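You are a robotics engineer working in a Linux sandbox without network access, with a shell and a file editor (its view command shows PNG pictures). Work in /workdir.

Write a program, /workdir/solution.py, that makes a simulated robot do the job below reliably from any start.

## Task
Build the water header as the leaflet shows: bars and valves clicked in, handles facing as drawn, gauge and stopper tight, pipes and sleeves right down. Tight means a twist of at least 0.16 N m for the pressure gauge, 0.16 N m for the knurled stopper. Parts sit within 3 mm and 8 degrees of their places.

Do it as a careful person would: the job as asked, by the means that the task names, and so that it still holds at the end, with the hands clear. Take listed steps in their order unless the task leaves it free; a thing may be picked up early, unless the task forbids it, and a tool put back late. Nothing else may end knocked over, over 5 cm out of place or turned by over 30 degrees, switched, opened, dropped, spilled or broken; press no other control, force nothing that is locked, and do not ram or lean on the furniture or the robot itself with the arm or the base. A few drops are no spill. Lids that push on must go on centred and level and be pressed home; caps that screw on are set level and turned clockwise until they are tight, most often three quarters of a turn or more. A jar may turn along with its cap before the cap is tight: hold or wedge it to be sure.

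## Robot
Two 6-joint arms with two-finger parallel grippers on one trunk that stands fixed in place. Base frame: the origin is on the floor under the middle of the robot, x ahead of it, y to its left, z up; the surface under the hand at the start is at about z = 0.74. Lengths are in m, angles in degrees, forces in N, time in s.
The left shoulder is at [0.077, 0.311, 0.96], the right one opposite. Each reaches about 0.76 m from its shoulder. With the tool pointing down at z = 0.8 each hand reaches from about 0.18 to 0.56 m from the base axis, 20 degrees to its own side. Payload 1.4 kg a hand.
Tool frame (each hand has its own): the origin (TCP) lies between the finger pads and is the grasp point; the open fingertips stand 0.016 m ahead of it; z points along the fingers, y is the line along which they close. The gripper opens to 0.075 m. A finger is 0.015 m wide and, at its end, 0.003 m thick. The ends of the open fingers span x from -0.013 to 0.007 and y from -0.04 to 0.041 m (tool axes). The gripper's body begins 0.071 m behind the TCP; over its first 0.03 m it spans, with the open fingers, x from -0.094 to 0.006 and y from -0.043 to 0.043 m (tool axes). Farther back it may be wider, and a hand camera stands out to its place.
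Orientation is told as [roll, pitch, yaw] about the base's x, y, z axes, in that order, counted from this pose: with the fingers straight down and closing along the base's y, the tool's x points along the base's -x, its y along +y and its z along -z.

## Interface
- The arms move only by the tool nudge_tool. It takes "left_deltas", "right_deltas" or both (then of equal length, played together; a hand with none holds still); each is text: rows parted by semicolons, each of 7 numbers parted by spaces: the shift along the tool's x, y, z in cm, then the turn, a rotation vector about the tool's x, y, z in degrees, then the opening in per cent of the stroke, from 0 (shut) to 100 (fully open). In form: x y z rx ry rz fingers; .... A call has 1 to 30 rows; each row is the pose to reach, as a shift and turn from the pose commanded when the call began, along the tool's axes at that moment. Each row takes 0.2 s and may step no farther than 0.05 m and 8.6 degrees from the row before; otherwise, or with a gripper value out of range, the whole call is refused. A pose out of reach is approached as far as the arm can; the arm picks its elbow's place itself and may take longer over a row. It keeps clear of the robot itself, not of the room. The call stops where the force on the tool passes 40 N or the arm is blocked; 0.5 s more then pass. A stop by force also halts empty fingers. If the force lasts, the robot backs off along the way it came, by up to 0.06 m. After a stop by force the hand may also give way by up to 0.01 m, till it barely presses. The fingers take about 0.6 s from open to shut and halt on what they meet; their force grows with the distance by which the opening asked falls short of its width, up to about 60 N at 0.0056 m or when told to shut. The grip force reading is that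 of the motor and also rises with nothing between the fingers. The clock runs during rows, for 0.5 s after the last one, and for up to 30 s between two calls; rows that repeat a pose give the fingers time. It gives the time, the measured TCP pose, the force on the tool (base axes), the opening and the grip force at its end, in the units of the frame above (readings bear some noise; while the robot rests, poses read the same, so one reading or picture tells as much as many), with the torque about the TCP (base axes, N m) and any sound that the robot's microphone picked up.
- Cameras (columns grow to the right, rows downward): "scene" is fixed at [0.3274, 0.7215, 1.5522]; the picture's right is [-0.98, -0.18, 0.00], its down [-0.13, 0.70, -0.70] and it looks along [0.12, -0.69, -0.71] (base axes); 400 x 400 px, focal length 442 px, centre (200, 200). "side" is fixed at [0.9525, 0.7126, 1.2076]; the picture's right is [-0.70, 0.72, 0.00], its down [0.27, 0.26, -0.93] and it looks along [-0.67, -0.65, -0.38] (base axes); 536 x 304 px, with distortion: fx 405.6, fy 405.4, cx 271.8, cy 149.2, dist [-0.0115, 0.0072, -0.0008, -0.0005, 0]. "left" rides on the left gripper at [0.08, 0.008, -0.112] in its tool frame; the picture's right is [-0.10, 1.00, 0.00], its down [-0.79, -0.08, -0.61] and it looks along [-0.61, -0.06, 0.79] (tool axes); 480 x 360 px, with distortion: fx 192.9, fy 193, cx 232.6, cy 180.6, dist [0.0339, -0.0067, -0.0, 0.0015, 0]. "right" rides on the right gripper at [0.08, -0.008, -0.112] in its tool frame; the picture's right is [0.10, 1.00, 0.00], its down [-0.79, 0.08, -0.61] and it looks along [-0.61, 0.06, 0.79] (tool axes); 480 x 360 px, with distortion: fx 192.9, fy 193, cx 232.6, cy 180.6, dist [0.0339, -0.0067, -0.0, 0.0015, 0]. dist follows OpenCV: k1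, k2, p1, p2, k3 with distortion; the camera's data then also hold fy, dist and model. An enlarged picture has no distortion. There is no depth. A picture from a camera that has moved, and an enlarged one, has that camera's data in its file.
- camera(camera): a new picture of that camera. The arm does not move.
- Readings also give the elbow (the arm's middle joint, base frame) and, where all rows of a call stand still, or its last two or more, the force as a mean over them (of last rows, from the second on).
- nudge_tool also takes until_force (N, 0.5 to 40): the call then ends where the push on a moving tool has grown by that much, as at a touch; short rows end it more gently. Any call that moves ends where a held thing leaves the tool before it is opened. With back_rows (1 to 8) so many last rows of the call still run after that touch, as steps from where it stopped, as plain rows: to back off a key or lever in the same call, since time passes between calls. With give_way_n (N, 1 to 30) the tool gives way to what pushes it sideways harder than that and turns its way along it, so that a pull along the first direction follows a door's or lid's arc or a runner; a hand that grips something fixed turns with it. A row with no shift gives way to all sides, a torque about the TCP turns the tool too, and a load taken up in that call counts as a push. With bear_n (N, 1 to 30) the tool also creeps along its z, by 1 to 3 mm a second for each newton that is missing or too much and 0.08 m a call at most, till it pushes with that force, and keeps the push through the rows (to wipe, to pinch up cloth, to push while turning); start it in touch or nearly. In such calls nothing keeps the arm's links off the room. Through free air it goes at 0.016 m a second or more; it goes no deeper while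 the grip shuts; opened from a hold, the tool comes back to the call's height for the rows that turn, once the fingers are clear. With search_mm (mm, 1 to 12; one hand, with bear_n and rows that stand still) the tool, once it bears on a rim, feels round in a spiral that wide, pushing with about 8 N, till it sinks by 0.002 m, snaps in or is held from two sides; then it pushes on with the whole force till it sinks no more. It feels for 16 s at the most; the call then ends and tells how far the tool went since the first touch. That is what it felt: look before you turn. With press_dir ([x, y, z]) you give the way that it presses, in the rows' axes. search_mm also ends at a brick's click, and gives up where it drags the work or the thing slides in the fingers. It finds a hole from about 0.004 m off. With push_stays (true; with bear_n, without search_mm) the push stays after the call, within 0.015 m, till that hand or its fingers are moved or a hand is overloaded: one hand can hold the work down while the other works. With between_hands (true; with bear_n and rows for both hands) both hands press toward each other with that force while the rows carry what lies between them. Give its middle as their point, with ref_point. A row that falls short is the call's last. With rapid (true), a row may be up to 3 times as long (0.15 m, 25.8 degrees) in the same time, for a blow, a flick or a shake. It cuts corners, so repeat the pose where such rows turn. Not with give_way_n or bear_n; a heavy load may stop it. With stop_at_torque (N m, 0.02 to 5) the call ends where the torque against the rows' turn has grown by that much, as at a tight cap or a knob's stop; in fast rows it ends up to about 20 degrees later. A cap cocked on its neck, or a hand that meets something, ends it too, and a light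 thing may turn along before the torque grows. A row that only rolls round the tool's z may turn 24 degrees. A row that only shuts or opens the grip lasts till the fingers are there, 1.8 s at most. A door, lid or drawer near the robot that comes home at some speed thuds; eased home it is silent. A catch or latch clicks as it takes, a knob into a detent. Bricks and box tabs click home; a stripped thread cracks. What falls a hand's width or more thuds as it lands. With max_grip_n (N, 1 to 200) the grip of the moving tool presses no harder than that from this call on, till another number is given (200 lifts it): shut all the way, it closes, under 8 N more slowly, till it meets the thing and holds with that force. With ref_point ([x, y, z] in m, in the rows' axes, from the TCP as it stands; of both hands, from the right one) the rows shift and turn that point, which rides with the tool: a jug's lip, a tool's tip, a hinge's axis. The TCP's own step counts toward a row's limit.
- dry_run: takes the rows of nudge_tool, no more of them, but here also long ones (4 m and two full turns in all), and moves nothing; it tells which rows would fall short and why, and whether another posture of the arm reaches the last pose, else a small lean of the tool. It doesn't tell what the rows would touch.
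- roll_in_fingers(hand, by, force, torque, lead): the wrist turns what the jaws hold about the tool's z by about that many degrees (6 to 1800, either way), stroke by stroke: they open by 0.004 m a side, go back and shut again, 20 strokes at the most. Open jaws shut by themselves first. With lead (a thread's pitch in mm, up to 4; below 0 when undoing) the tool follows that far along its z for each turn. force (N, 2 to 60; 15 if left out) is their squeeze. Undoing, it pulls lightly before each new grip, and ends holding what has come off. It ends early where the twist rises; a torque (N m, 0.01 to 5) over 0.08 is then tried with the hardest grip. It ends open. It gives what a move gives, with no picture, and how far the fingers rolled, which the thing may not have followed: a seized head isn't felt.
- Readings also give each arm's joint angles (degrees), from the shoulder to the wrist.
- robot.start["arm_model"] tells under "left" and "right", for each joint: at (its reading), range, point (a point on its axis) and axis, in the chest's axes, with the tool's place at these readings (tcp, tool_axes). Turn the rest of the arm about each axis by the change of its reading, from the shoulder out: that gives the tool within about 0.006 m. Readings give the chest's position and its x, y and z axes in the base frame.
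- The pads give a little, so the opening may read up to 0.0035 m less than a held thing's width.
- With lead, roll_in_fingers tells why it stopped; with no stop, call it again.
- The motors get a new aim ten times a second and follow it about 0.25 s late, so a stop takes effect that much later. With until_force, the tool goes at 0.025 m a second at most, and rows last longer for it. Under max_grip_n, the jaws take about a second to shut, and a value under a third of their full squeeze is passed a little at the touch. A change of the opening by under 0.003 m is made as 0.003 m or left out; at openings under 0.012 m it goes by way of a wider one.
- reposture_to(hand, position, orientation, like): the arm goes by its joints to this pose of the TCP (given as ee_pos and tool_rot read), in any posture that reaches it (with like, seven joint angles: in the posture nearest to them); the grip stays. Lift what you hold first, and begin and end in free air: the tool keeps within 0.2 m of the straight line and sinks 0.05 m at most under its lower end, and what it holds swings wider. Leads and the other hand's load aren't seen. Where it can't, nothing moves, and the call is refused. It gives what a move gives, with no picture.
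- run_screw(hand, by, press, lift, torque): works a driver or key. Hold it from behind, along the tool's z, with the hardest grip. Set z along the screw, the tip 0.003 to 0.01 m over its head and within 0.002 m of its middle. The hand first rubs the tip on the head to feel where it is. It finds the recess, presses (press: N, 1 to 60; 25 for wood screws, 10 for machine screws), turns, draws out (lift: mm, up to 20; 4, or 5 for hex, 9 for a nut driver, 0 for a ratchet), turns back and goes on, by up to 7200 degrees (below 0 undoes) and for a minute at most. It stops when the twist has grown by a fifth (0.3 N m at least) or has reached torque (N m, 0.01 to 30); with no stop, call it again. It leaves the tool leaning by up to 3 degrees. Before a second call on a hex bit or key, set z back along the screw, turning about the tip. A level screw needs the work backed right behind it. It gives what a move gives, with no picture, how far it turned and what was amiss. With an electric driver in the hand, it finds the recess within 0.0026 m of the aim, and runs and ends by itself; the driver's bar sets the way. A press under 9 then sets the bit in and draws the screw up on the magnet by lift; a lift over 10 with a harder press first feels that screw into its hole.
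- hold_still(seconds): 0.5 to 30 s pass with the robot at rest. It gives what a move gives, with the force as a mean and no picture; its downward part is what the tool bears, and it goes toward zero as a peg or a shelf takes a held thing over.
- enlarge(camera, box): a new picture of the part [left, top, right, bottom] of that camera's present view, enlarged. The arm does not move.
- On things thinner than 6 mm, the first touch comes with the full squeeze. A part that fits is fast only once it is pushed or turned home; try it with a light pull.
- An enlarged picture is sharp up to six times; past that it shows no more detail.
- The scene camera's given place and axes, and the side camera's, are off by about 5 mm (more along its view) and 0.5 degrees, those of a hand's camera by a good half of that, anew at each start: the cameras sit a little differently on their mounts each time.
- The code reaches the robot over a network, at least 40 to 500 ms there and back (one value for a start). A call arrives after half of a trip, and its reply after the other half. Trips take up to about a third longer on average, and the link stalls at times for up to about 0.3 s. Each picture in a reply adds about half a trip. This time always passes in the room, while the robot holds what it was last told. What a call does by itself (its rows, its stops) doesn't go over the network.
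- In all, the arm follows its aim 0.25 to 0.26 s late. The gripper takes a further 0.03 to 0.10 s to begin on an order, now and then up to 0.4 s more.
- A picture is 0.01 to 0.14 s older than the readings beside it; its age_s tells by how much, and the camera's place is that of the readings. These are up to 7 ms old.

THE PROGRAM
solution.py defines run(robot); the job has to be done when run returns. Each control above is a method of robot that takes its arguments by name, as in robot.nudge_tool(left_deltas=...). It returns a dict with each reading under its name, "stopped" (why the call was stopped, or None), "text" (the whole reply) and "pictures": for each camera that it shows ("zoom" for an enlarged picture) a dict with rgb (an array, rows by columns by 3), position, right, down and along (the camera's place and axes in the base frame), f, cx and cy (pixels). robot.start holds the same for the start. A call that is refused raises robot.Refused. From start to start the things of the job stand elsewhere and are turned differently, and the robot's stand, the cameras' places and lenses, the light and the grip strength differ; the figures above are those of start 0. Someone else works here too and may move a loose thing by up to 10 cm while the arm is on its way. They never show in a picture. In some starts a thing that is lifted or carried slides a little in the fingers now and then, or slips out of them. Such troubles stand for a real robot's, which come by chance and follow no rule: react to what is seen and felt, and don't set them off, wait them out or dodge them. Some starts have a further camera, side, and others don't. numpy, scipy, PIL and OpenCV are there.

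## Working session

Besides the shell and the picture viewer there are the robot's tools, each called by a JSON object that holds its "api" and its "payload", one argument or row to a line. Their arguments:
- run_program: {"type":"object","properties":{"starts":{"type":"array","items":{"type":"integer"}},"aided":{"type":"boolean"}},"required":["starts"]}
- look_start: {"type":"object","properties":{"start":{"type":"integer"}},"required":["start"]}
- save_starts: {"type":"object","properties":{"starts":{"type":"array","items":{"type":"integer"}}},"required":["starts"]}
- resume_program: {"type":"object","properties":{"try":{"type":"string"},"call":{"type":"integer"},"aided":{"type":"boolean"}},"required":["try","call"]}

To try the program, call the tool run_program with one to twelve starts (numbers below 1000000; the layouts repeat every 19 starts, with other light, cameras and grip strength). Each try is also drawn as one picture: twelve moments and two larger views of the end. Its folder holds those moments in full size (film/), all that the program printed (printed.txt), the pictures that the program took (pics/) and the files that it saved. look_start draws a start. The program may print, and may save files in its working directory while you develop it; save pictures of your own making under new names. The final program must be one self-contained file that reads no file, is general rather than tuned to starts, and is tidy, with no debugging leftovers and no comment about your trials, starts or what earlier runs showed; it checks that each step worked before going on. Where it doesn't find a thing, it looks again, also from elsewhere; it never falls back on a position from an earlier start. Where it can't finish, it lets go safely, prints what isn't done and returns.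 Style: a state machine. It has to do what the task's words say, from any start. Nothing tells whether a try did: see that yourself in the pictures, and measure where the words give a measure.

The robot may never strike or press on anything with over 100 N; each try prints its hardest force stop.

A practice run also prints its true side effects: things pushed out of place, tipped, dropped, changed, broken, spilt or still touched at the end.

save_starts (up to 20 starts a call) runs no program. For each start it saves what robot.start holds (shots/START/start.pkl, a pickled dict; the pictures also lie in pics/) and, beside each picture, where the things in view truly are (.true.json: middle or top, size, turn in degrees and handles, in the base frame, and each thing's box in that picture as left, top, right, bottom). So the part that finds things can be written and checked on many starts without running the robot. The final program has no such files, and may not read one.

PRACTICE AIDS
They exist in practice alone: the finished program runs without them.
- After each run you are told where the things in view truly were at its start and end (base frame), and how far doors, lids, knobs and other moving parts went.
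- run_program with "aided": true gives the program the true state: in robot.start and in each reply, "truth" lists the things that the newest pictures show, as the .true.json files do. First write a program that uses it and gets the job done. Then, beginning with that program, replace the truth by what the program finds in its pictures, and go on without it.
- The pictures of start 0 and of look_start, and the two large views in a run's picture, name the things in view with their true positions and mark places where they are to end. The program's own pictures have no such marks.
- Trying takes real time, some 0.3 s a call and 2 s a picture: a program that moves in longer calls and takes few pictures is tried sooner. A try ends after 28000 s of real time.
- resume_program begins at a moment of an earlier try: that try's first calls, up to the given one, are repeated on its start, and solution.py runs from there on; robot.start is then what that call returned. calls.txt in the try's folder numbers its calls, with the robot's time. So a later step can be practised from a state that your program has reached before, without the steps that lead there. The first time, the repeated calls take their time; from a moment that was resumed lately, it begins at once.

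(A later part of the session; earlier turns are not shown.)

View /workdir/tmp/m.png

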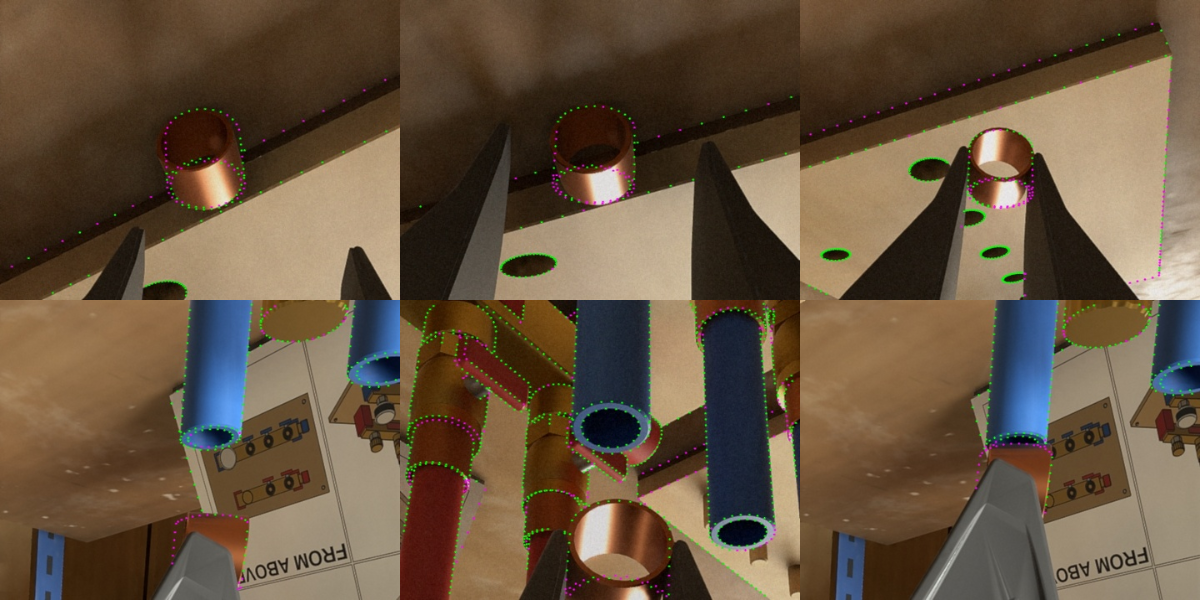

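```bash
cd /workdir; wc -l src/*; grep -n "doubtful" -r src
```

```text
## 02:00 29 Dec: tint BEFORE mount fit (was a bug); lane(); clicks count; right_up; doubted queue; robust find_board/tray
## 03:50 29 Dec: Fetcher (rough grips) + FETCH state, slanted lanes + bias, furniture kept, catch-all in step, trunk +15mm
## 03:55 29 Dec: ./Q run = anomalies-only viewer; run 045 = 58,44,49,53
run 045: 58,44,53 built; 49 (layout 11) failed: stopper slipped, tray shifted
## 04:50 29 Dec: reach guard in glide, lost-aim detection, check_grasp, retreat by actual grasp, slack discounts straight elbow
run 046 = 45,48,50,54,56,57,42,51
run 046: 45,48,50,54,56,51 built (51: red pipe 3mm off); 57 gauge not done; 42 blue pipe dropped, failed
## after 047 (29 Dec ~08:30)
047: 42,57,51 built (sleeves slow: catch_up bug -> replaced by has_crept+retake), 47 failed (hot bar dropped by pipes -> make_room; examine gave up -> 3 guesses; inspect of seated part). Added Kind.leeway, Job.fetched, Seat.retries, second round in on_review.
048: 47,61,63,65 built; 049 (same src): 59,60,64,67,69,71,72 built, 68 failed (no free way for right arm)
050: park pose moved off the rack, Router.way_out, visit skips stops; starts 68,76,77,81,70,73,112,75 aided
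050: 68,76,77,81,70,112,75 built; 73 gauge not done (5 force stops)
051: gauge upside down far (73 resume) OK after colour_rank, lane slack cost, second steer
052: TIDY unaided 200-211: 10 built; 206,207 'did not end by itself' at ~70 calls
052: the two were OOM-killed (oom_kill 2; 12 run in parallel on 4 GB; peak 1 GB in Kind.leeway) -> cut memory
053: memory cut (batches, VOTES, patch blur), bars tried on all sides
053 unaided 300-309: 9 built; 301 not done: gauge
054: debug (exp/r4.py, stops after stage 2) 301,320,339 - solution.py is DEBUG build now; tidy copy bak/053_solution.py
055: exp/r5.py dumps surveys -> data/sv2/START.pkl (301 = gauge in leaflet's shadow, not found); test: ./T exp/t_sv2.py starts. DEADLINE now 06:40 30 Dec
056: dial in shade (PALE line + local contrast), doubtful where a pick failed; debug unaided 301,410..418
056: 8 of 10; 411 valves swapped red/blue; 412 cold bar not pressed home
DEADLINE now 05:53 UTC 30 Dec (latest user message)
057: valve colour rival (recoloured), draw_out for jams (perched bar / no click at 3rd try), bar weights x1.25, tap load term
057: resume 412 OK (draw_out). 058: debug unaided 500..509 (src in bak/058)
058: debug unaided 500-509: all 10 built (truth OK), no force stops, no side effects
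   132 src/00_head.py
   269 src/10_solids.py
    80 src/15_shapes.py
   331 src/20_arm.py
    50 src/25_colours.py
   307 src/30_vision.py
   213 src/35_finder.py
    80 src/40_plan.py
   421 src/42_kinds.py
   305 src/45_cell.py
   166 src/50_chart.py
   430 src/60_skills.py
   281 src/70_job.py
  3065 total
src/60_skills.py:53:        """Looks at a doubtful part from close by, and finds anew what lies there."""
src/70_job.py:45:    def doubtful(self, part):
src/70_job.py:160:        self.suspect = next(filter(self.doubtful, parts), None)
```

```bash
cd /workdir; cat src/70_job.py
```

```text
# ---------------------------------------------------------------- the job

State = Enum("State", "CALIBRATE SURVEY CHOOSE INSPECT PICK FETCH SET_DOWN ENTER FASTEN CHECK RECOVER REVIEW FINISH DONE")

# Poses of the left hand (x, y, z, azimuth, tilt) from which its camera sees all of its side; the right hand mirrors them.
SURVEY = np.array([(0.40, 0.10, 1.00, -15, 10), (0.27, 0.13, 1.00, -25, 2), (0.52, 0.12, 0.98, -20, 25),
                   (0.42, 0.30, 1.00, 0, 10), (0.40, 0.42, 0.97, -60, 25), (0.27, 0.36, 1.00, 0, 2),
                   (0.42, 0.17, 0.97, 50, 25), (0.43, 0.44, 1.00, 8, 10), (0.54, 0.36, 0.98, 5, 25)])


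class Job(Hands):
    """The state machine: each state is a method that gives the next state."""

    MOST_SETBACKS, MOST_FAILURES, HEMMED_IN = 30, 10, 6.0

    def __init__(self, robot):
        super().__init__(robot)
        self.state, self.seats, self.seat, self.move, self.suspect = State.CALIBRATE, [], None, None, None
        self.shunned, self.fetched, self.doubted, self.reviewed = [], [], [], False
        self.surveys = self.reviews = self.setbacks = 0

    def step(self):
        """Goes through one state; whatever goes wrong in it leads to a recovery."""
        try:
            self.state = getattr(self, "on_" + self.state.name.lower())()
        except Exception as setback:
            print("setback:", setback)
            self.note_failure()
            self.state = State.RECOVER if self.setbacks < self.MOST_SETBACKS else State.FINISH

    def note_failure(self):
        """Counts a failure against the seat, and shuns the pose of the hand at which it came about."""
        self.setbacks += 1
        if self.seat and self.state is not State.RECOVER:
            self.seat.failures += 1
        if self.state in (State.PICK, State.FETCH, State.SET_DOWN, State.ENTER, State.FASTEN):
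            frame = self.move.start if self.state is State.PICK else self.move.end
            self.shunned.append((self.move.arm, frame @ self.move.grip))

    @property
    def loose(self):
        seated = [seat.part for seat in self.seats]
        return [body for body in self.things if body.name in KINDS and body not in seated]

    def doubtful(self, part):
        """Whether a small part needs a closer look, as it is lying, showed poorly, or is where the hand has failed."""
        missed = any(norm(tool[:3, 3] - part.middle) < 0.035 for _, tool in self.shunned)
        return part.shape.size < 0.05 and not part.inspected and (missed or part.frame[2, 2] < 0.9 or part.quality < 0.2)

    def visit(self, arm, stop):
        """Takes a picture from a pose of the survey, if the hand can get there."""
        x, y, z, azimuth, tilt = stop
        side = np.sign(SHOULDER[arm.hand][1])
        frame = leaning(np.array([x, side * y, z]), side * azimuth * DEG, tilt * DEG)
        if slack(arm.model.joints(frame)) > DEG and clearances(arm, frame[None], arm.opening, self.obstacles(arm))[0] > 0.02:
            with suppress(Setback):
                self.travel(arm, frame)
                return [self.snap(arm)]
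        return []

    def plan(self, seat):
        """The cheapest first move for a seat; None if no part can be brought there."""
        if seat.part:
            return Planner(self, seat.part, self.shunned).regrip(seat)
        parts, moves = [part for part in self.loose if part.name == seat.name], []
        for part in sorted(parts, key=lambda part: (part.frame[2, 2] < 0.9, -part.quality)):
            if not any(move.cost < 5 for move in moves):
                moves += filter(None, [self.first_move(part, seat)])
        best = min(moves, key=lambda move: move.cost + 20 * move.rough, default=None)
        if best and best.risk < self.HEMMED_IN:
            return best
        return next(filter(None, map(self.make_room, parts)), best)

    def make_room(self, part):
        """A move that takes away the loose part that most hinders the taking of another; None if none is to blame."""
        def risk(without):
            return Planner(self, part, self.shunned, without).start().giving.min()

        skin = carry(part.frame, part.shape.skin(8 * MM))
        gaps = {other: Scene([other]).distance(skin).min() for other in self.loose if other is not part}
        near = sorted((other for other in gaps if gaps[other] < 0.05), key=gaps.get)
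        if not near or not risk(near) + 3 < risk([]):
            return None
        moves = (self.first_move(other, None) for other in sorted(near, key=lambda other: risk([other])))
        return next((move for move in moves if move and move.risk < self.HEMMED_IN), None)

    def first_move(self, part, seat):
        """The first move of a part toward a seat, or to a free place; if it is hard to take, it is fetched out once."""
        move = Planner(self, part, self.shunned).move(seat)
        if move and (move.risk < self.HEMMED_IN or any(norm(part.middle - place) < 0.035 for place in self.fetched)):
            return move
        rough = Fetcher(self, part, self.shunned).move(None)
        return rough if rough and (not move or rough.risk < move.risk - 1.5) else move

    def vacate(self, seat):
        """Forgets the part in a seat, with all that it carried."""
        for other in self.seats:
            if seat in other.chain:
                other.vacate()

    # ---- the states

    def on_calibrate(self):
        """Finds where the cameras sit on the hands, the colour of the light, and the board."""
        firsts = []
        for arm in self.arms:
            views = self.visit(arm, SURVEY[5]) + self.visit(arm, SURVEY[1]) + self.visit(arm, SURVEY[0])
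            self.learn_tint(arm, views)
            fingers = []
            for opening in (0.035, STROKE):
                self.grip(arm, opening)
                fingers.append(self.snap(arm, [130, 100, 340, 258]))
            self.calibrate_camera(arm, fingers)
            firsts.append(views[-1])
            self.park(arm)
        self.find_board(firsts)
        self.seats = leaflet(self.board)
        return State.SURVEY

    def on_survey(self):
        """Charts all loose things anew; a part that has gone missing may be in the seat that was tried."""
        stops = SURVEY + bool(self.surveys) * RNG.uniform(-1, 1, SURVEY.shape) * [0.03, 0.04, 0.02, 15, 2]
        self.surveys, tours = self.surveys + 1, []
        self.park_both()
        for arm in self.arms:
            arm.model.forget(0.15)
            self.grip(arm, STROKE)
            tours.append([view for stop in stops for view in self.visit(arm, stop)])
            self.park(arm)
        views = [view for pair in zip_longest(*tours) for view in pair if view]
        loose = self.loose
        self.things = [body for body in self.things if body not in loose and body.name not in self.furniture]
        self.review(views[:14], 2)
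        self.find_furniture(views)
        self.review(views, 2)
        self.find_parts(views + self.views, self.region())
        for seat in self.seats:
            if seat.tried and seat.ready and not seat.part and self.missing([seat.name]):
                seat.part, seat.tried = Body(seat.name, KINDS[seat.name].shape, seat.home, doubt(1, 1, 1, 1)), False
                self.things.append(seat.part)
                self.doubted.append(seat)
        return State.CHOOSE

    def on_choose(self):
        """Chooses the next seat in the leaflet's order, a part for it, and the part's first move."""
        self.doubted = [seat for seat in self.doubted if seat.part]
        if self.doubted:
            self.seat = self.doubted.pop(0)
            return State.CHECK
        waiting = [seat for seat in self.seats if not seat.done and seat.ready and seat.failures < self.MOST_FAILURES]
        if not waiting:
            return State.FINISH if self.reviewed else State.REVIEW
        waiting = [seat for seat in waiting if seat.stage == waiting[0].stage]
        strays = [part for part in self.loose if part.shape.size < 0.05
                  and within(carry(inverse(self.board.frame), part.middle), BOARD_SPAN)]
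        options = chain(((None, self.first_move(part, None)) for part in strays),
                        ((seat, self.plan(seat)) for seat in waiting))
        self.seat, self.move = next((option for option in options if option[1]), (None, None))
        parts = [part for part in self.loose if (part is self.move.part if self.move else part.name == waiting[0].name)]
        self.suspect = next(filter(self.doubtful, parts), None)
        if self.suspect:
            return State.INSPECT
        if self.move:
            return State.PICK
        self.seat = waiting[0]
        self.seat.failures += 2
        return State.CHECK if self.seat.part else State.SURVEY

    def on_inspect(self):
        self.inspect(self.suspect)
        return State.CHOOSE

    def on_pick(self):
        move, seat = self.move, self.seat
        self.park(self.other(move.arm))
        self.views, self.clicks, self.reviewed = [], 0, False
        self.approach(move)
        self.clasp(move, KINDS[move.part.name].squeeze)
        if seat and seat.part:
            self.post_watcher(move, seat)
            return State.FASTEN
        self.lift(move)
        return State.FETCH if move.rough else State.ENTER if move.stand is None else State.SET_DOWN

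    def on_fetch(self):
        if self.seat:
            self.seat.failures += 1
        self.lay_down(self.move)
        self.suspect, self.move = self.move.part, None
        self.fetched.append(self.suspect.middle)
        return State.INSPECT

    def on_set_down(self):
        if self.seat:
            self.seat.failures += self.move.part.name != self.seat.name
        self.set_down(self.move)
        return State.CHOOSE

    def on_enter(self):
        self.enter(self.move, self.seat)
        self.seat.part = self.move.part
        self.seat.part.inspected = True
        return State.FASTEN

    def on_fasten(self):
        """Makes a part fast; one that had to be drawn out again is entered anew, but not time after time."""
        move, seat, retried = self.move, self.seat, self.seat.retries > 0
        {THREAD: self.screw_home, SLIDE: self.slide_on}.get(seat.fitting, self.press_home)(move, seat)
        if seat.part:
            self.release(move)
            return State.CHECK
        seat.failures += 1
        if retried or seat.failures % 3 == 0:
            raise Setback("the %s jams" % seat.name)
        return State.ENTER

    def on_check(self):
        """Sees how a part sits; if something was heard to pop out, the bar under it is pressed again."""
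        seat, self.move, clicks, self.clicks = self.seat, None, self.clicks, 0
        seat.fast |= clicks > 0 and bool(seat.fitting.pushes)
        if clicks < 0:
            seat.chain[0].fast = seat.chain[0].done = False
        if not self.examine(seat):
            self.vacate(seat)
            raise Setback("the %s isn't in its seat" % seat.name)
        seat.judge()
        return State.CHOOSE

    def on_recover(self):
        """Empties the hands: a part that is in its seat stays there, any other is put on the bench."""
        move, seat = self.move, self.seat
        seated = bool(move and seat and seat.part)
        if move and move.arm.held:
            self.command(move.arm, [move.arm.sent] * 3)
            with suppress(Setback):
                self.check_hold(move)
        if move and move.arm.held and not seated:
            with suppress(Setback):
                self.park(self.other(move.arm))
            self.lay_down(Planner(self, move.part, []).retreat(move))
        elif move and (move.arm.held or seated):
            self.release(move)
        self.move = None
        if seated:
            return State.CHECK
        return State.SURVEY if self.seats else State.CALIBRATE

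    def on_review(self):
        """Looks the whole header over; seats that seem amiss are then checked, and those given up get a second round."""
        self.reviewed, self.reviews, self.seat = True, self.reviews + 1, None
        for seat in self.seats if self.reviews == 1 else ():
            seat.failures //= 2
        taken = [seat for seat in self.seats if seat.done]
        parts, middle = [seat.part for seat in taken], carry(self.board.frame, 0.09 * Z)
        self.park_both()
        for arm in self.arms:
            self.post(arm, middle, parts, [self.other(arm).eye], (0.25, 0.36))
        for seat in taken:
            seat.part.loosen(0.4, 0.7, 0.5, 1.5 * (seat.fitting is not CLIP))
            self.allow_play(seat, 0.7)
        self.fit([self.zoom(arm, [middle] + [part.middle for part in parts]) for arm in self.arms], 2)
        self.doubted = [seat for seat in taken if not seat.sound or (seat.part.seen > 0.05 and seat.part.support < 0.3)]
        return State.CHOOSE

    def on_finish(self):
        """Lets go of anything still held where it rests, takes the hands away, and tells what isn't done."""
        for arm in self.arms:
            with suppress(Setback, self.robot.Refused):
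                if arm.held:
                    self.glide(arm, shifted(arm.frame, (BENCH_Z - arm.held.middle[2]) * Z), step=5 * MM, until_force=12)
                    self.release(self.move)
                self.park(arm)
        undone = [seat.name for seat in self.seats if not (seat.done and seat.fast)] if self.seats else ["everything"]
        print("not done: " + ", ".join(undone) if undone else "the header is built")
        return State.DONE


def run(robot):
    job = Job(robot)
    while job.state is not State.DONE:
        job.step()
```

```bash
cd /workdir; cat src/60_skills.py
```

```text
# ---------------------------------------------------------------- handling parts

class Hands(Chart):
    """Takes parts, sets them down, and fits them into their seats."""

    HOVER = 11 * MM
    TIGHT = 0.22

    def track(self, arms, part, points, spreads, carriers=()):
        """Finds a part anew in enlarged pictures; it is sought farther afield if it or what it sits on doesn't show well."""
        views, frame = [self.zoom(arm, points) for arm in arms], part.frame
        holder = next((arm for arm in arms if arm.held is part), None)
        for scale, searches in ((1, 1), (3, 2)):
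            part.loosen(*np.multiply(spreads, scale))
            for carrier in carriers:
                carrier.loosen(*np.multiply((0.1, 0.02, 0.1, 0.02), scale ** 2))
            self.fit(views, searches, looseness=0.3 * scale)
            if holder and spreads[1] * scale > 0.5 and self.has_slid(holder, views):
                part.loosen(1, 1, 1, 1)
                self.fit(views)
            if min(body.support for body in (part, *carriers)) > 0.48:
                break
        if part.support < 0.3:
            part.frame = frame
            if holder:
                holder.hold(part)
            raise Setback("the %s doesn't show where it should" % part.name)

    def has_slid(self, arm, views):
        """Whether views show a held part clearly better after a slide or a swing between the pads; if so, it is put there."""
        part, stills = arm.held, [view.still() for view in views]
        for still in stills:
            still.hidden = np.zeros_like(still.hidden)
        cov = turned_doubt(np.diag(np.array([4 * MM, MM, 4 * MM, DEG, 5 * DEG, DEG]) ** 2), arm.frame[:3, :3]) + doubt(0, 7, 0, 0)
        slid = Body(part.name, part.shape, part.frame, cov)
        Fit(stills, [body for body in self.bodies if body is not part] + [slid], [slid]).run(2)
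        moved = norm(carry(slid.frame, part.shape.hull) - carry(part.frame, part.shape.hull)).max()
        if slid.support < part.support + 0.04 or moved < 2.5 * MM or slid.seen < 0.7 * part.seen:
            return False
        part.frame = slid.frame
        arm.hold(part)
        return True

    def post(self, arm, point, through, eyes=(), span=(0.17, 0.42), ghosts=()):
        """Has a hand's camera look at a point, from another side than some eyes."""
        for frame in islice(self.viewpoints(arm, point, through, eyes, span, ghosts), 0, 24, 3):
            with suppress(Setback):
                self.travel(arm, frame)
                return self.look(arm, 2)
        raise Setback("the %s hand finds no place to look from" % arm.hand)

    def inspect(self, part):
        """Looks at a doubtful part from close by, and finds anew what lies there."""
        arm, point, views, eyes = self.arms[int(part.middle[1] < 0)], part.middle, [], []
        self.park(self.other(arm))
        self.things.remove(part)
        self.things.append(Body("unknown", UNKNOWN, pose(point)))
        for _ in range(3):
            with suppress(Setback):
                views.append(self.post(arm, point, self.things[-1:], eyes, (0.15, 0.26)))
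                views.append(self.zoom(arm, self.things[-1].surround(25 * MM)))
                eyes.append(arm.eye)
        self.things.pop()
        known = len(self.things)
        self.find_parts(views, point[:2] + [[-0.05], [0.05]])
        for body in self.things[known:]:
            body.inspected = True
        self.views += views

    # ---- taking and leaving

    def check_hold(self, move):
        if move.arm.width < move.width - 6 * MM:
            move.arm.let_go()
            raise Setback("the %s has slipped from the hand" % move.part.name)

    def check_grasp(self, move, above):
        """Makes sure that a part, as it now lies in the fingers, can be brought to a frame and on to the end of its move."""
        self.check_hold(move)
        arm, frames = move.arm, np.array([above, move.end]) @ move.arm.grasp
        room = clearances(arm, frames[1:], move.width, self.obstacles(arm, with_other=False))[0]
        if slack(arm.model.joints(frames)).min() < 0 or room < -3 * MM:
            raise Setback("the %s has slid too far in the fingers" % move.part.name)

    def lane(self, move, frame):
        """The shift that takes the hand from a grip at a frame clear of the part, and the opening for it.

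        Both are chosen to leave the fingers the most room; the upright way comes first, as the arm errs most in height.
        """
        scene, alone, options = Scene(self.things), Scene([move.part]), []
        ahead = unit(np.cross(frame[:3, 1], Z))
        for way in unit(np.array([Z, Z + 0.3 * ahead, Z - 0.3 * ahead, Z - frame[:3, 2], -frame[:3, 2]])):
            shifts = np.outer(np.arange(15) * 5 * MM, way)
            frames = shifted(frame, shifts)
            free = slack(move.arm.model.joints(frames))
            reach = max(np.argmin(np.r_[free > 2 * DEG, False]) - 1, 3)
            clear = alone.distance(carry(frames, hand_probes(0)[:, :3])).min(1)
            last = min(reach, 7 + np.argmax(np.r_[clear[7:] > 10 * MM, True]))
            for opening in np.minimum(move.opening + np.array([0, 6, 13]) * MM, STROKE):
                probes = hand_probes(opening)
                gaps = scene.distance(carry(frames[:last + 1], probes[:, :3]), 0.06) - probes[:, 3]
                cost = np.log(np.exp(-gaps[1:] / (2 * MM)).sum() + 2) + 0.6 * angle_between(way, Z) + 15 * opening
                cost += 2 * np.clip(1 - clear[last] / (10 * MM), 0, 1) + 4 * np.clip(1 - free[last] / (9 * DEG), 0, 1)
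                options.append((cost, shifts[last], opening))
        return min(options, key=lambda option: option[0])[1:]

    def approach(self, move):
        """Brings the open fingers round a part."""
        arm, part = move.arm, move.part
        part.put(move.start)
        shift, opening = self.lane(move, part.frame @ move.grip)
        self.grip(arm, opening)
        self.travel(arm, shifted(part.frame @ move.grip, shift))
        for body in self.furniture.values():
            body.loosen(2, 0.01, 0.01, 0.7)
        lean = 0.7 if part.frame[2, 2] > 0.99 else 2
        part.loosen(3, 0.7, lean, 3)
        self.look(arm, 2)
        bias = np.zeros(3)
        for _ in range(3):
            self.track([arm], part, part.surround(12 * MM), (1, 0.3, lean / 2, 1))
            if norm(difference(part.frame, move.start)[:3]) > 15 * MM:
                raise Setback("the %s has moved" % part.name)
            miss = self.close_in(move, shift, bias)
            if norm(difference(part.frame @ move.grip, arm.frame)[:3]) < 4.5 * MM:
                return
            bias = bias + 0.7 * np.clip(miss, -5 * MM, 5 * MM) * [1, 1, 0]
            self.glide(arm, shifted(arm.frame, shift))
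        raise Setback("the fingers don't get round the %s" % part.name)

    def close_in(self, move, shift, bias):
        """Takes the open hand down its lane, with a bias, and steers it to the grip; gives by how much it missed the lane."""
        arm, part = move.arm, move.part
        goal = shifted(part.frame @ move.grip, bias)
        if norm(np.cross(difference(goal, arm.frame)[:3], unit(shift))) > 5 * MM:
            self.glide(arm, shifted(goal, shift), step=5 * MM)
        self.glide(arm, shifted(goal, 0.8 * shift), goal, step=7 * MM, free=False)
        self.track([arm], part, part.surround(12 * MM), (0.5, 0.2, 0.3, 0.5))
        miss = difference(part.frame @ move.grip, arm.frame)[:3]
        for tolerance in (1.2 * MM, 3.2 * MM) if miss[2] > -16 * MM else ():
            self.steer(arm, pose(), part.frame @ move.grip, np.array([0.7, 0.7, 1, 0.01, 0.01, 0.01]), tolerance)
        return miss - shift * miss[2] / shift[2]

    def clasp(self, move, squeeze):
        """Shuts the fingers on a part, which centres it between the pads."""
        arm, part = move.arm, move.part
        self.grip(arm, 0, squeeze)
        self.command(arm, [arm.sent])
        if not -5 * MM < arm.width - move.width < (11 if move.rough else 2) * MM:
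            self.release(move)
            raise Setback("the fingers didn't close on the %s as they should" % part.name)
        offset = difference(inverse(part.frame @ move.grip) @ arm.frame, pose())
        part.put(arm.frame @ inverse(move.grip @ twist_pose(offset * [1, 0, 1, 0, 1, 0])))
        arm.hold(part)
        part.cov = doubt(0.7, 0.7, 1, 1)

    def lift(self, move):
        arm, part = move.arm, move.part
        arm.weight = KINDS[part.name].weight
        self.glide(arm, shifted(arm.frame, 14 * MM * Z), shifted(arm.frame, LIFT * Z), step=8 * MM)
        self.check_hold(move)
        if not move.rough:
            self.track([arm], part, part.surround(18 * MM), (1, 1, 1.5, 1.5))

    def unclasp(self, arm, opening):
        arm.let_go()
        self.relax(arm)
        self.grip(arm, opening)

    def release(self, move):
        shift, opening = self.lane(move, move.arm.frame)
        self.unclasp(move.arm, opening)
        self.glide(move.arm, shifted(move.arm.frame, shift), step=9 * MM)

    def carry_to(self, move, frame):
        """Brings a held part to a frame, and sees how it lies in the fingers there."""
        arm, part = move.arm, move.part
        self.check_grasp(move, frame)
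        self.travel(arm, frame @ arm.grasp)
        self.check_hold(move)
        part.loosen(1, 1, 1.5, 1.5)
        self.look(arm)
        self.track([arm], part, part.surround(18 * MM), (0.7, 0.7, 1, 1))

    def lower(self, move, frame):
        """Lowers a held part onto the bench at a frame, and leaves it there."""
        arm = move.arm
        self.glide(arm, shifted(frame, 8 * MM * Z) @ arm.grasp)
        arm.weight = 0
        self.glide(arm, shifted(frame, -5 * MM * Z) @ arm.grasp, step=4 * MM, free=False)
        self.release(move)

    def lay_down(self, move):
        """Puts a part on the bench without a look at how it lies in the fingers."""
        self.travel(move.arm, shifted(move.end, LIFT * Z) @ move.arm.grasp)
        self.lower(move, move.end)

    def set_down(self, move):
        part = move.part
        self.carry_to(move, shifted(move.end, LIFT * Z))
        self.check_grasp(move, shifted(move.end, 8 * MM * Z))
        self.lower(move, move.end)
        part.put(shifted(move.stand, (part.frame - move.end)[:3, 3] * [1, 1, 0]))
        part.cov = doubt(4, 0.3, 0.5 if move.stand[2, 2] > 0.9 else 3, 4)
        self.look(move.arm, 2)
        self.track([move.arm], part, part.surround(20 * MM), (1, 0.1, 0.2, 1))
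        part.inspected = part.support > 0.55

    # ---- seats

    @staticmethod
    def scope(seat, part):
        """The points that a picture should hold while a part goes into its seat."""
        if part.shape.size > 0.05:
            return part.surround(10 * MM)
        return np.vstack([carry(seat.sunk(0), 0.025 * np.vstack([np.eye(3), -np.eye(3)])), part.middle])

    def post_watcher(self, move, seat, anew=False):
        """Has the free hand's camera look at a seat from the side; if anew, from another one than before."""
        arm, part = move.arm, move.part
        ghosts = arm.ghosts(seat.target(part, min(seat.fitting.depth, 0.02)) @ arm.grasp)
        eyes = [arm.eye] + [self.other(arm).eye] * anew
        self.post(self.other(arm), seat.sunk(0)[:3, 3], (part, seat.carrier), eyes, ghosts=ghosts)
        self.watch(seat, part, (1, 1, 1, 1))

    def watch(self, seat, part, spreads=(0.3, 0.3, 0.3, 0.2)):
        if seat.fitting in (BARB, SLIDE):
            seat.carrier.rock(seat.pivot, 0.4 * spreads[2])
        self.track(self.arms, part, self.scope(seat, part), spreads, [seat.carrier])

    def hover(self, arm, seat):
        """Glides down to where the shoulder alone should take a held part into the mouth of its seat."""
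        q = arm.model.joints(seat.target(arm.held, 0) @ arm.grasp)
        q[1] += self.HOVER / arm.levers(q, inverse(arm.grasp)[:3, 3])[1, 2]
        if seat.depth(arm.held) > -0.02:
            self.glide(arm, shifted(arm.frame, (seat.depth(arm.held) + 0.03) * Z), step=7 * MM)
        self.glide(arm, arm.model.frame(q), step=6 * MM)
        self.watch(seat, arm.held, (0.7, 0.7, 1, 0.5))

    def line_up(self, arm, seat, bias):
        """Steers a held part until lowering the shoulder will take it into the mouth of its seat, with a bias."""
        part, fitting = arm.held, seat.fitting
        for _ in range(7):
            if seat.entered(part):
                return
            if norm(arm.miss(inverse(arm.grasp), seat.target(part, 0), True)[0][:2]) > 7 * MM:
                self.hover(arm, seat)
            target = shifted(seat.target(part, 0), bias)
            if self.steer(arm, inverse(arm.grasp), target, np.r_[1, 1, 1, fitting.levers], fitting.play, True):
                return
            self.watch(seat, part)

    def sink(self, arm, seat):
        """Lowers a held part by the shoulder until it is in the mouth of its seat or on the rim."""
        for _ in range(0 if seat.entered(arm.held) else 3):
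            self.swing(arm, max(arm.miss(inverse(arm.grasp), seat.target(arm.held, 8 * MM), True)[2], 1.7 * DEG))
            if seat.depth(arm.held) > -1.5 * MM:
                break
        self.watch(seat, arm.held, (0.5, 1, 1, 0.5))

    def enter(self, move, seat):
        """Takes a held part into the mouth of its seat; where it lands on the rim tells where to aim next."""
        arm, part, fitting, misses = move.arm, move.part, seat.fitting, [np.zeros(3)]
        seat.carrier.loosen(0.4, 0.3, 0.7, 0.2)
        self.carry_to(move, seat.sunk(-0.03) @ spun(seat.spin(move.end)))
        seat.tried = True
        for attempt in range(12):
            arm.weight = KINDS[part.name].weight
            if attempt % 3 == 0:
                self.post_watcher(move, seat, attempt > 0)
            self.check_grasp(move, seat.sunk(-self.HOVER) @ spun(seat.spin(move.end)))
            if attempt % 3 == 0 or seat.depth(part) > 3 * MM:
                self.hover(arm, seat)
            bias = (attempt > 3) * 0.7 * fitting.play * turn(2.4 * attempt * Z)[0] - np.mean(misses, 0)
            self.line_up(arm, seat, bias)
            self.sink(arm, seat)
            miss = difference(part.frame, seat.sunk(0))[:3] - bias
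            misses.append(np.clip(miss, -2 * fitting.play, 2 * fitting.play) * [1, 1, 0])
            if fitting.pushes and not seat.entered(part) and seat.aside(part) < fitting.play + 0.7 * MM:
                self.push(arm, seat, 8 * MM, fitting.pushes[min(attempt, 1)])
            if seat.entered(part) or self.clicks > 0:
                return
        raise Setback("the %s doesn't go into its seat" % part.name)

    def push(self, arm, seat, depth, force):
        """Pushes a held part toward a depth in its seat; a bar is kept against the tall end of its clips."""
        arm.weight = 0
        self.shove(arm, seat.target(arm.held, depth) @ arm.grasp, force, seat.home[:3, 1] if seat.fitting is CLIP else None)
        self.watch(seat, arm.held, (0.7, 2, 1, 0.5))

    def press_home(self, move, seat):
        """Pushes harder and harder until a part is home; one that jams is drawn out again, and a pipe is stood upright."""
        pushes = seat.fitting.pushes
        for force in pushes:
            self.push(move.arm, seat, seat.fitting.depth, force)
            seat.fast |= self.clicks > 0
            if self.stopped or seat.perched or (seat.fast and seat.filled and (self.clicks or force > pushes[0])):
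                break
        if seat.jammed:
            self.draw_out(move.arm, seat)
        elif seat.fitting is BARB:
            self.right_up(move.arm, seat)

    def draw_out(self, arm, seat):
        """Pulls a part out of its seat, unless it holds against that; its own clicks then no longer count."""
        arm.weight = KINDS[seat.name].weight
        self.glide(arm, shifted(arm.frame, 35 * MM * Z), step=5 * MM, free=False)
        self.watch(seat, arm.held, (1, 2, 1.5, 1))
        if not seat.entered(arm.held):
            seat.vacate()
            self.clicks = self.clicks if seat.fitting is BARB else 0

    def right_up(self, arm, seat):
        """Draws the middle of a pipe over its valve's port, a little harder each time that it doesn't follow."""
        point, strain = carry(inverse(arm.grasp), seat.part.shape.middle), np.zeros(6)
        levers, rest = arm.levers(arm.q, point), arm.rest()
        give = levers.T @ (levers / STIFFNESS[:, None])
        for _ in range(6):
            if norm(seat.overhang) < 1.3 * MM:
                break
            strain = strain - arm.strain(arm.q, np.linalg.solve(give, seat.overhang), point)
            self.strive(arm, np.array([rest + strain + DRAG * np.clip(strain / (0.3 * DEG), -1, 1)] * 3))
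            self.watch(seat, seat.part, (0.7, 0.3, 1.5, 0.3))

    def slide_on(self, move, seat):
        """Takes a loose ring well onto its pipe, from where it slides down by itself."""
        arm, part = move.arm, move.part
        self.glide(arm, shifted(arm.frame, -max(15 * MM - seat.depth(part), 4 * MM) * Z), step=4 * MM, free=False)

    def sweep(self, move, seat):
        """The least and the most spin about a seat's axis that the hand can reach from where it is."""
        arm, angles = move.arm, np.arange(-20, 21) * 6 * DEG
        frames = turned(self.centred(move, seat), np.outer(angles, seat.home[:3, 2]), seat.home[:3, 3])
        room = clearances(arm, frames, move.opening, self.obstacles(arm, [move.part]), margin=SAG)
        free = slack(arm.model.joints(frames))
        blocked = np.nonzero((free < min(12 * DEG, free[20])) | (room < min(6 * MM, room[20] - MM)))[0]
        ends = np.max(blocked[blocked < 20] + 1, initial=0), np.min(blocked[blocked > 20] - 1, initial=40)
        return angles[list(ends)] + self.hand_spin(move, seat, arm.frame)

    def centred(self, move, seat):
        """The frame in which the hand, at its present spin, rightly grips a part that is nearly down."""
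        return seat.sunk(seat.fitting.depth - 1.5 * MM) @ spun(self.hand_spin(move, seat, move.arm.frame)) @ move.grip

    def circle_to(self, move, seat, spin, frame, force):
        """Takes the hand round a seat's axis to a spin, as if it began at a frame, and pushes down on the way."""
        arm = move.arm
        angle = spin - self.hand_spin(move, seat, frame)
        angles = np.linspace(0, angle, int(abs(angle) / (6.5 * DEG)) + 2)[1:]
        path = arm.model.joints(turned(frame, np.outer(angles, seat.home[:3, 2]), seat.home[:3, 3]))
        aims = arm.aims(path) + arm.strain(path, -force * Z, np.zeros(3))
        self.strive(arm, np.vstack([aims, aims[-1]]))
        if self.stopped:
            raise Setback("the hand was stopped while it turned the %s" % move.part.name)

    @staticmethod
    def hand_spin(move, seat, frame):
        """The spin of a hand's frame about a seat, counted near to the one at which the move ends."""
        planned = seat.spin(move.end)
        return planned + wrap(seat.spin(frame @ inverse(move.grip)) - planned)

    def stroke(self, move, seat, start, end, squeeze):
        """Goes open to one spin, shuts with a force if there is one and turns to another; gives the twist felt there."""
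        arm = move.arm
        self.circle_to(move, seat, start, self.centred(move, seat), 0)
        if squeeze:
            self.steer(arm, pose(), self.centred(move, seat), np.array([1, 1, 0.8, 0.01, 0.01, 0.01]), 2.8 * MM, taps=3)
            self.grip(arm, 0, squeeze)
            if arm.width < move.width - 6 * MM:
                raise Setback("the %s is no longer between the fingers" % move.part.name)
        self.circle_to(move, seat, end, self.centred(move, seat), 3 * bool(squeeze))
        twist = arm.torque[2]
        if squeeze:
            self.unclasp(arm, move.opening)
        return twist

    def screw_home(self, move, seat):
        """Turns a part in with a grip that slips once it is down, and then with harder ones until it is tight."""
        arm, part = move.arm, move.part
        self.park(self.other(arm))
        low, high = self.sweep(move, seat)
        if high - low < 25 * DEG:
            raise Setback("there is no room to turn the %s" % part.name)
        gentle = squeeze = 0.38 / move.width
        self.grip(arm, 0, 1.5 * gentle)
        self.circle_to(move, seat, low, arm.frame, 3)
        self.unclasp(arm, move.opening)
        part.frame, near = seat.target(part, seat.fitting.depth - 1.5 * MM), min(low + 36 * DEG, high)
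        free, tight = [self.stroke(move, seat, near, low, 0) + 0.035] * 2, 0
        for count in range(int(5.5 * 2 * np.pi / (high - low)) + 12):
            if count % 4 == 0:
                part.cov = doubt(0.3, 1.5, 0.5, 1)
                self.fit([self.zoom(arm, part.surround(35 * MM))])
            twist = self.stroke(move, seat, high if squeeze == gentle else near, low, squeeze)
            excess = twist - np.median(free)
            tight = (tight + (excess > self.TIGHT)) * (excess > 0.07)
            if tight == 2:
                seat.fast = True
                return
            free += [twist] * bool(excess < 0.05 and len(free) < 8)
            growth = np.interp(excess, (0.03, 0.07, 0.12, self.TIGHT, 0.3), (0.6, 1.25, 1.35, 1.1, 1))
            squeeze = squeeze * growth if squeeze * growth > 1.15 * gentle else gentle
            squeeze = min(squeeze, 3.3 * gentle)

    @staticmethod
    def allow_play(seat, angle):
        """Allows for a lean of the valve under a seat, with all that it carries up to there."""
        if seat.fitting in (BARB, SLIDE):
            for each in seat.chain[1:]:
                each.part.rock(seat.pivot, angle)

    def examine(self, seat):
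        """Finds how a part that has been let go sits, from new sides if need be; tells whether it is in its seat."""
        part = seat.part
        spin, perched = spun(seat.spin(part.frame)), [seat.sunk(np.clip(seat.depth(part), 0, seat.fitting.depth - 3 * MM))]
        guesses = [frame @ spin for frame in [seat.home] + perched * (not seat.filled)] + [part.frame] * (not seat.entered(part))
        points = carry(np.array(guesses), part.shape.hull).reshape(-1, 3)
        for attempt in range(4):
            if attempt:
                arm = self.arms[attempt % 2]
                self.post(arm, carry(guesses[0], part.shape.middle), (part, seat.carrier), [self.other(arm).eye])
            views, found = [self.zoom(arm, np.vstack([points + 12 * MM, points - 12 * MM])) for arm in self.arms], []
            for guess in guesses:
                part.frame, part.cov = guess, doubt(0.5, 1.5, 1.2, 3)
                self.allow_play(seat, 0.7)
                self.fit(views, 2)
                found.append((part.support * (part.seen > 0.06), part.frame, part.cov))
            support, part.frame, part.cov = max(found, key=lambda finding: finding[0])
            if support > 0.45 and (seat.entered(part) or attempt > 1):
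                return seat.entered(part)
        return False
```

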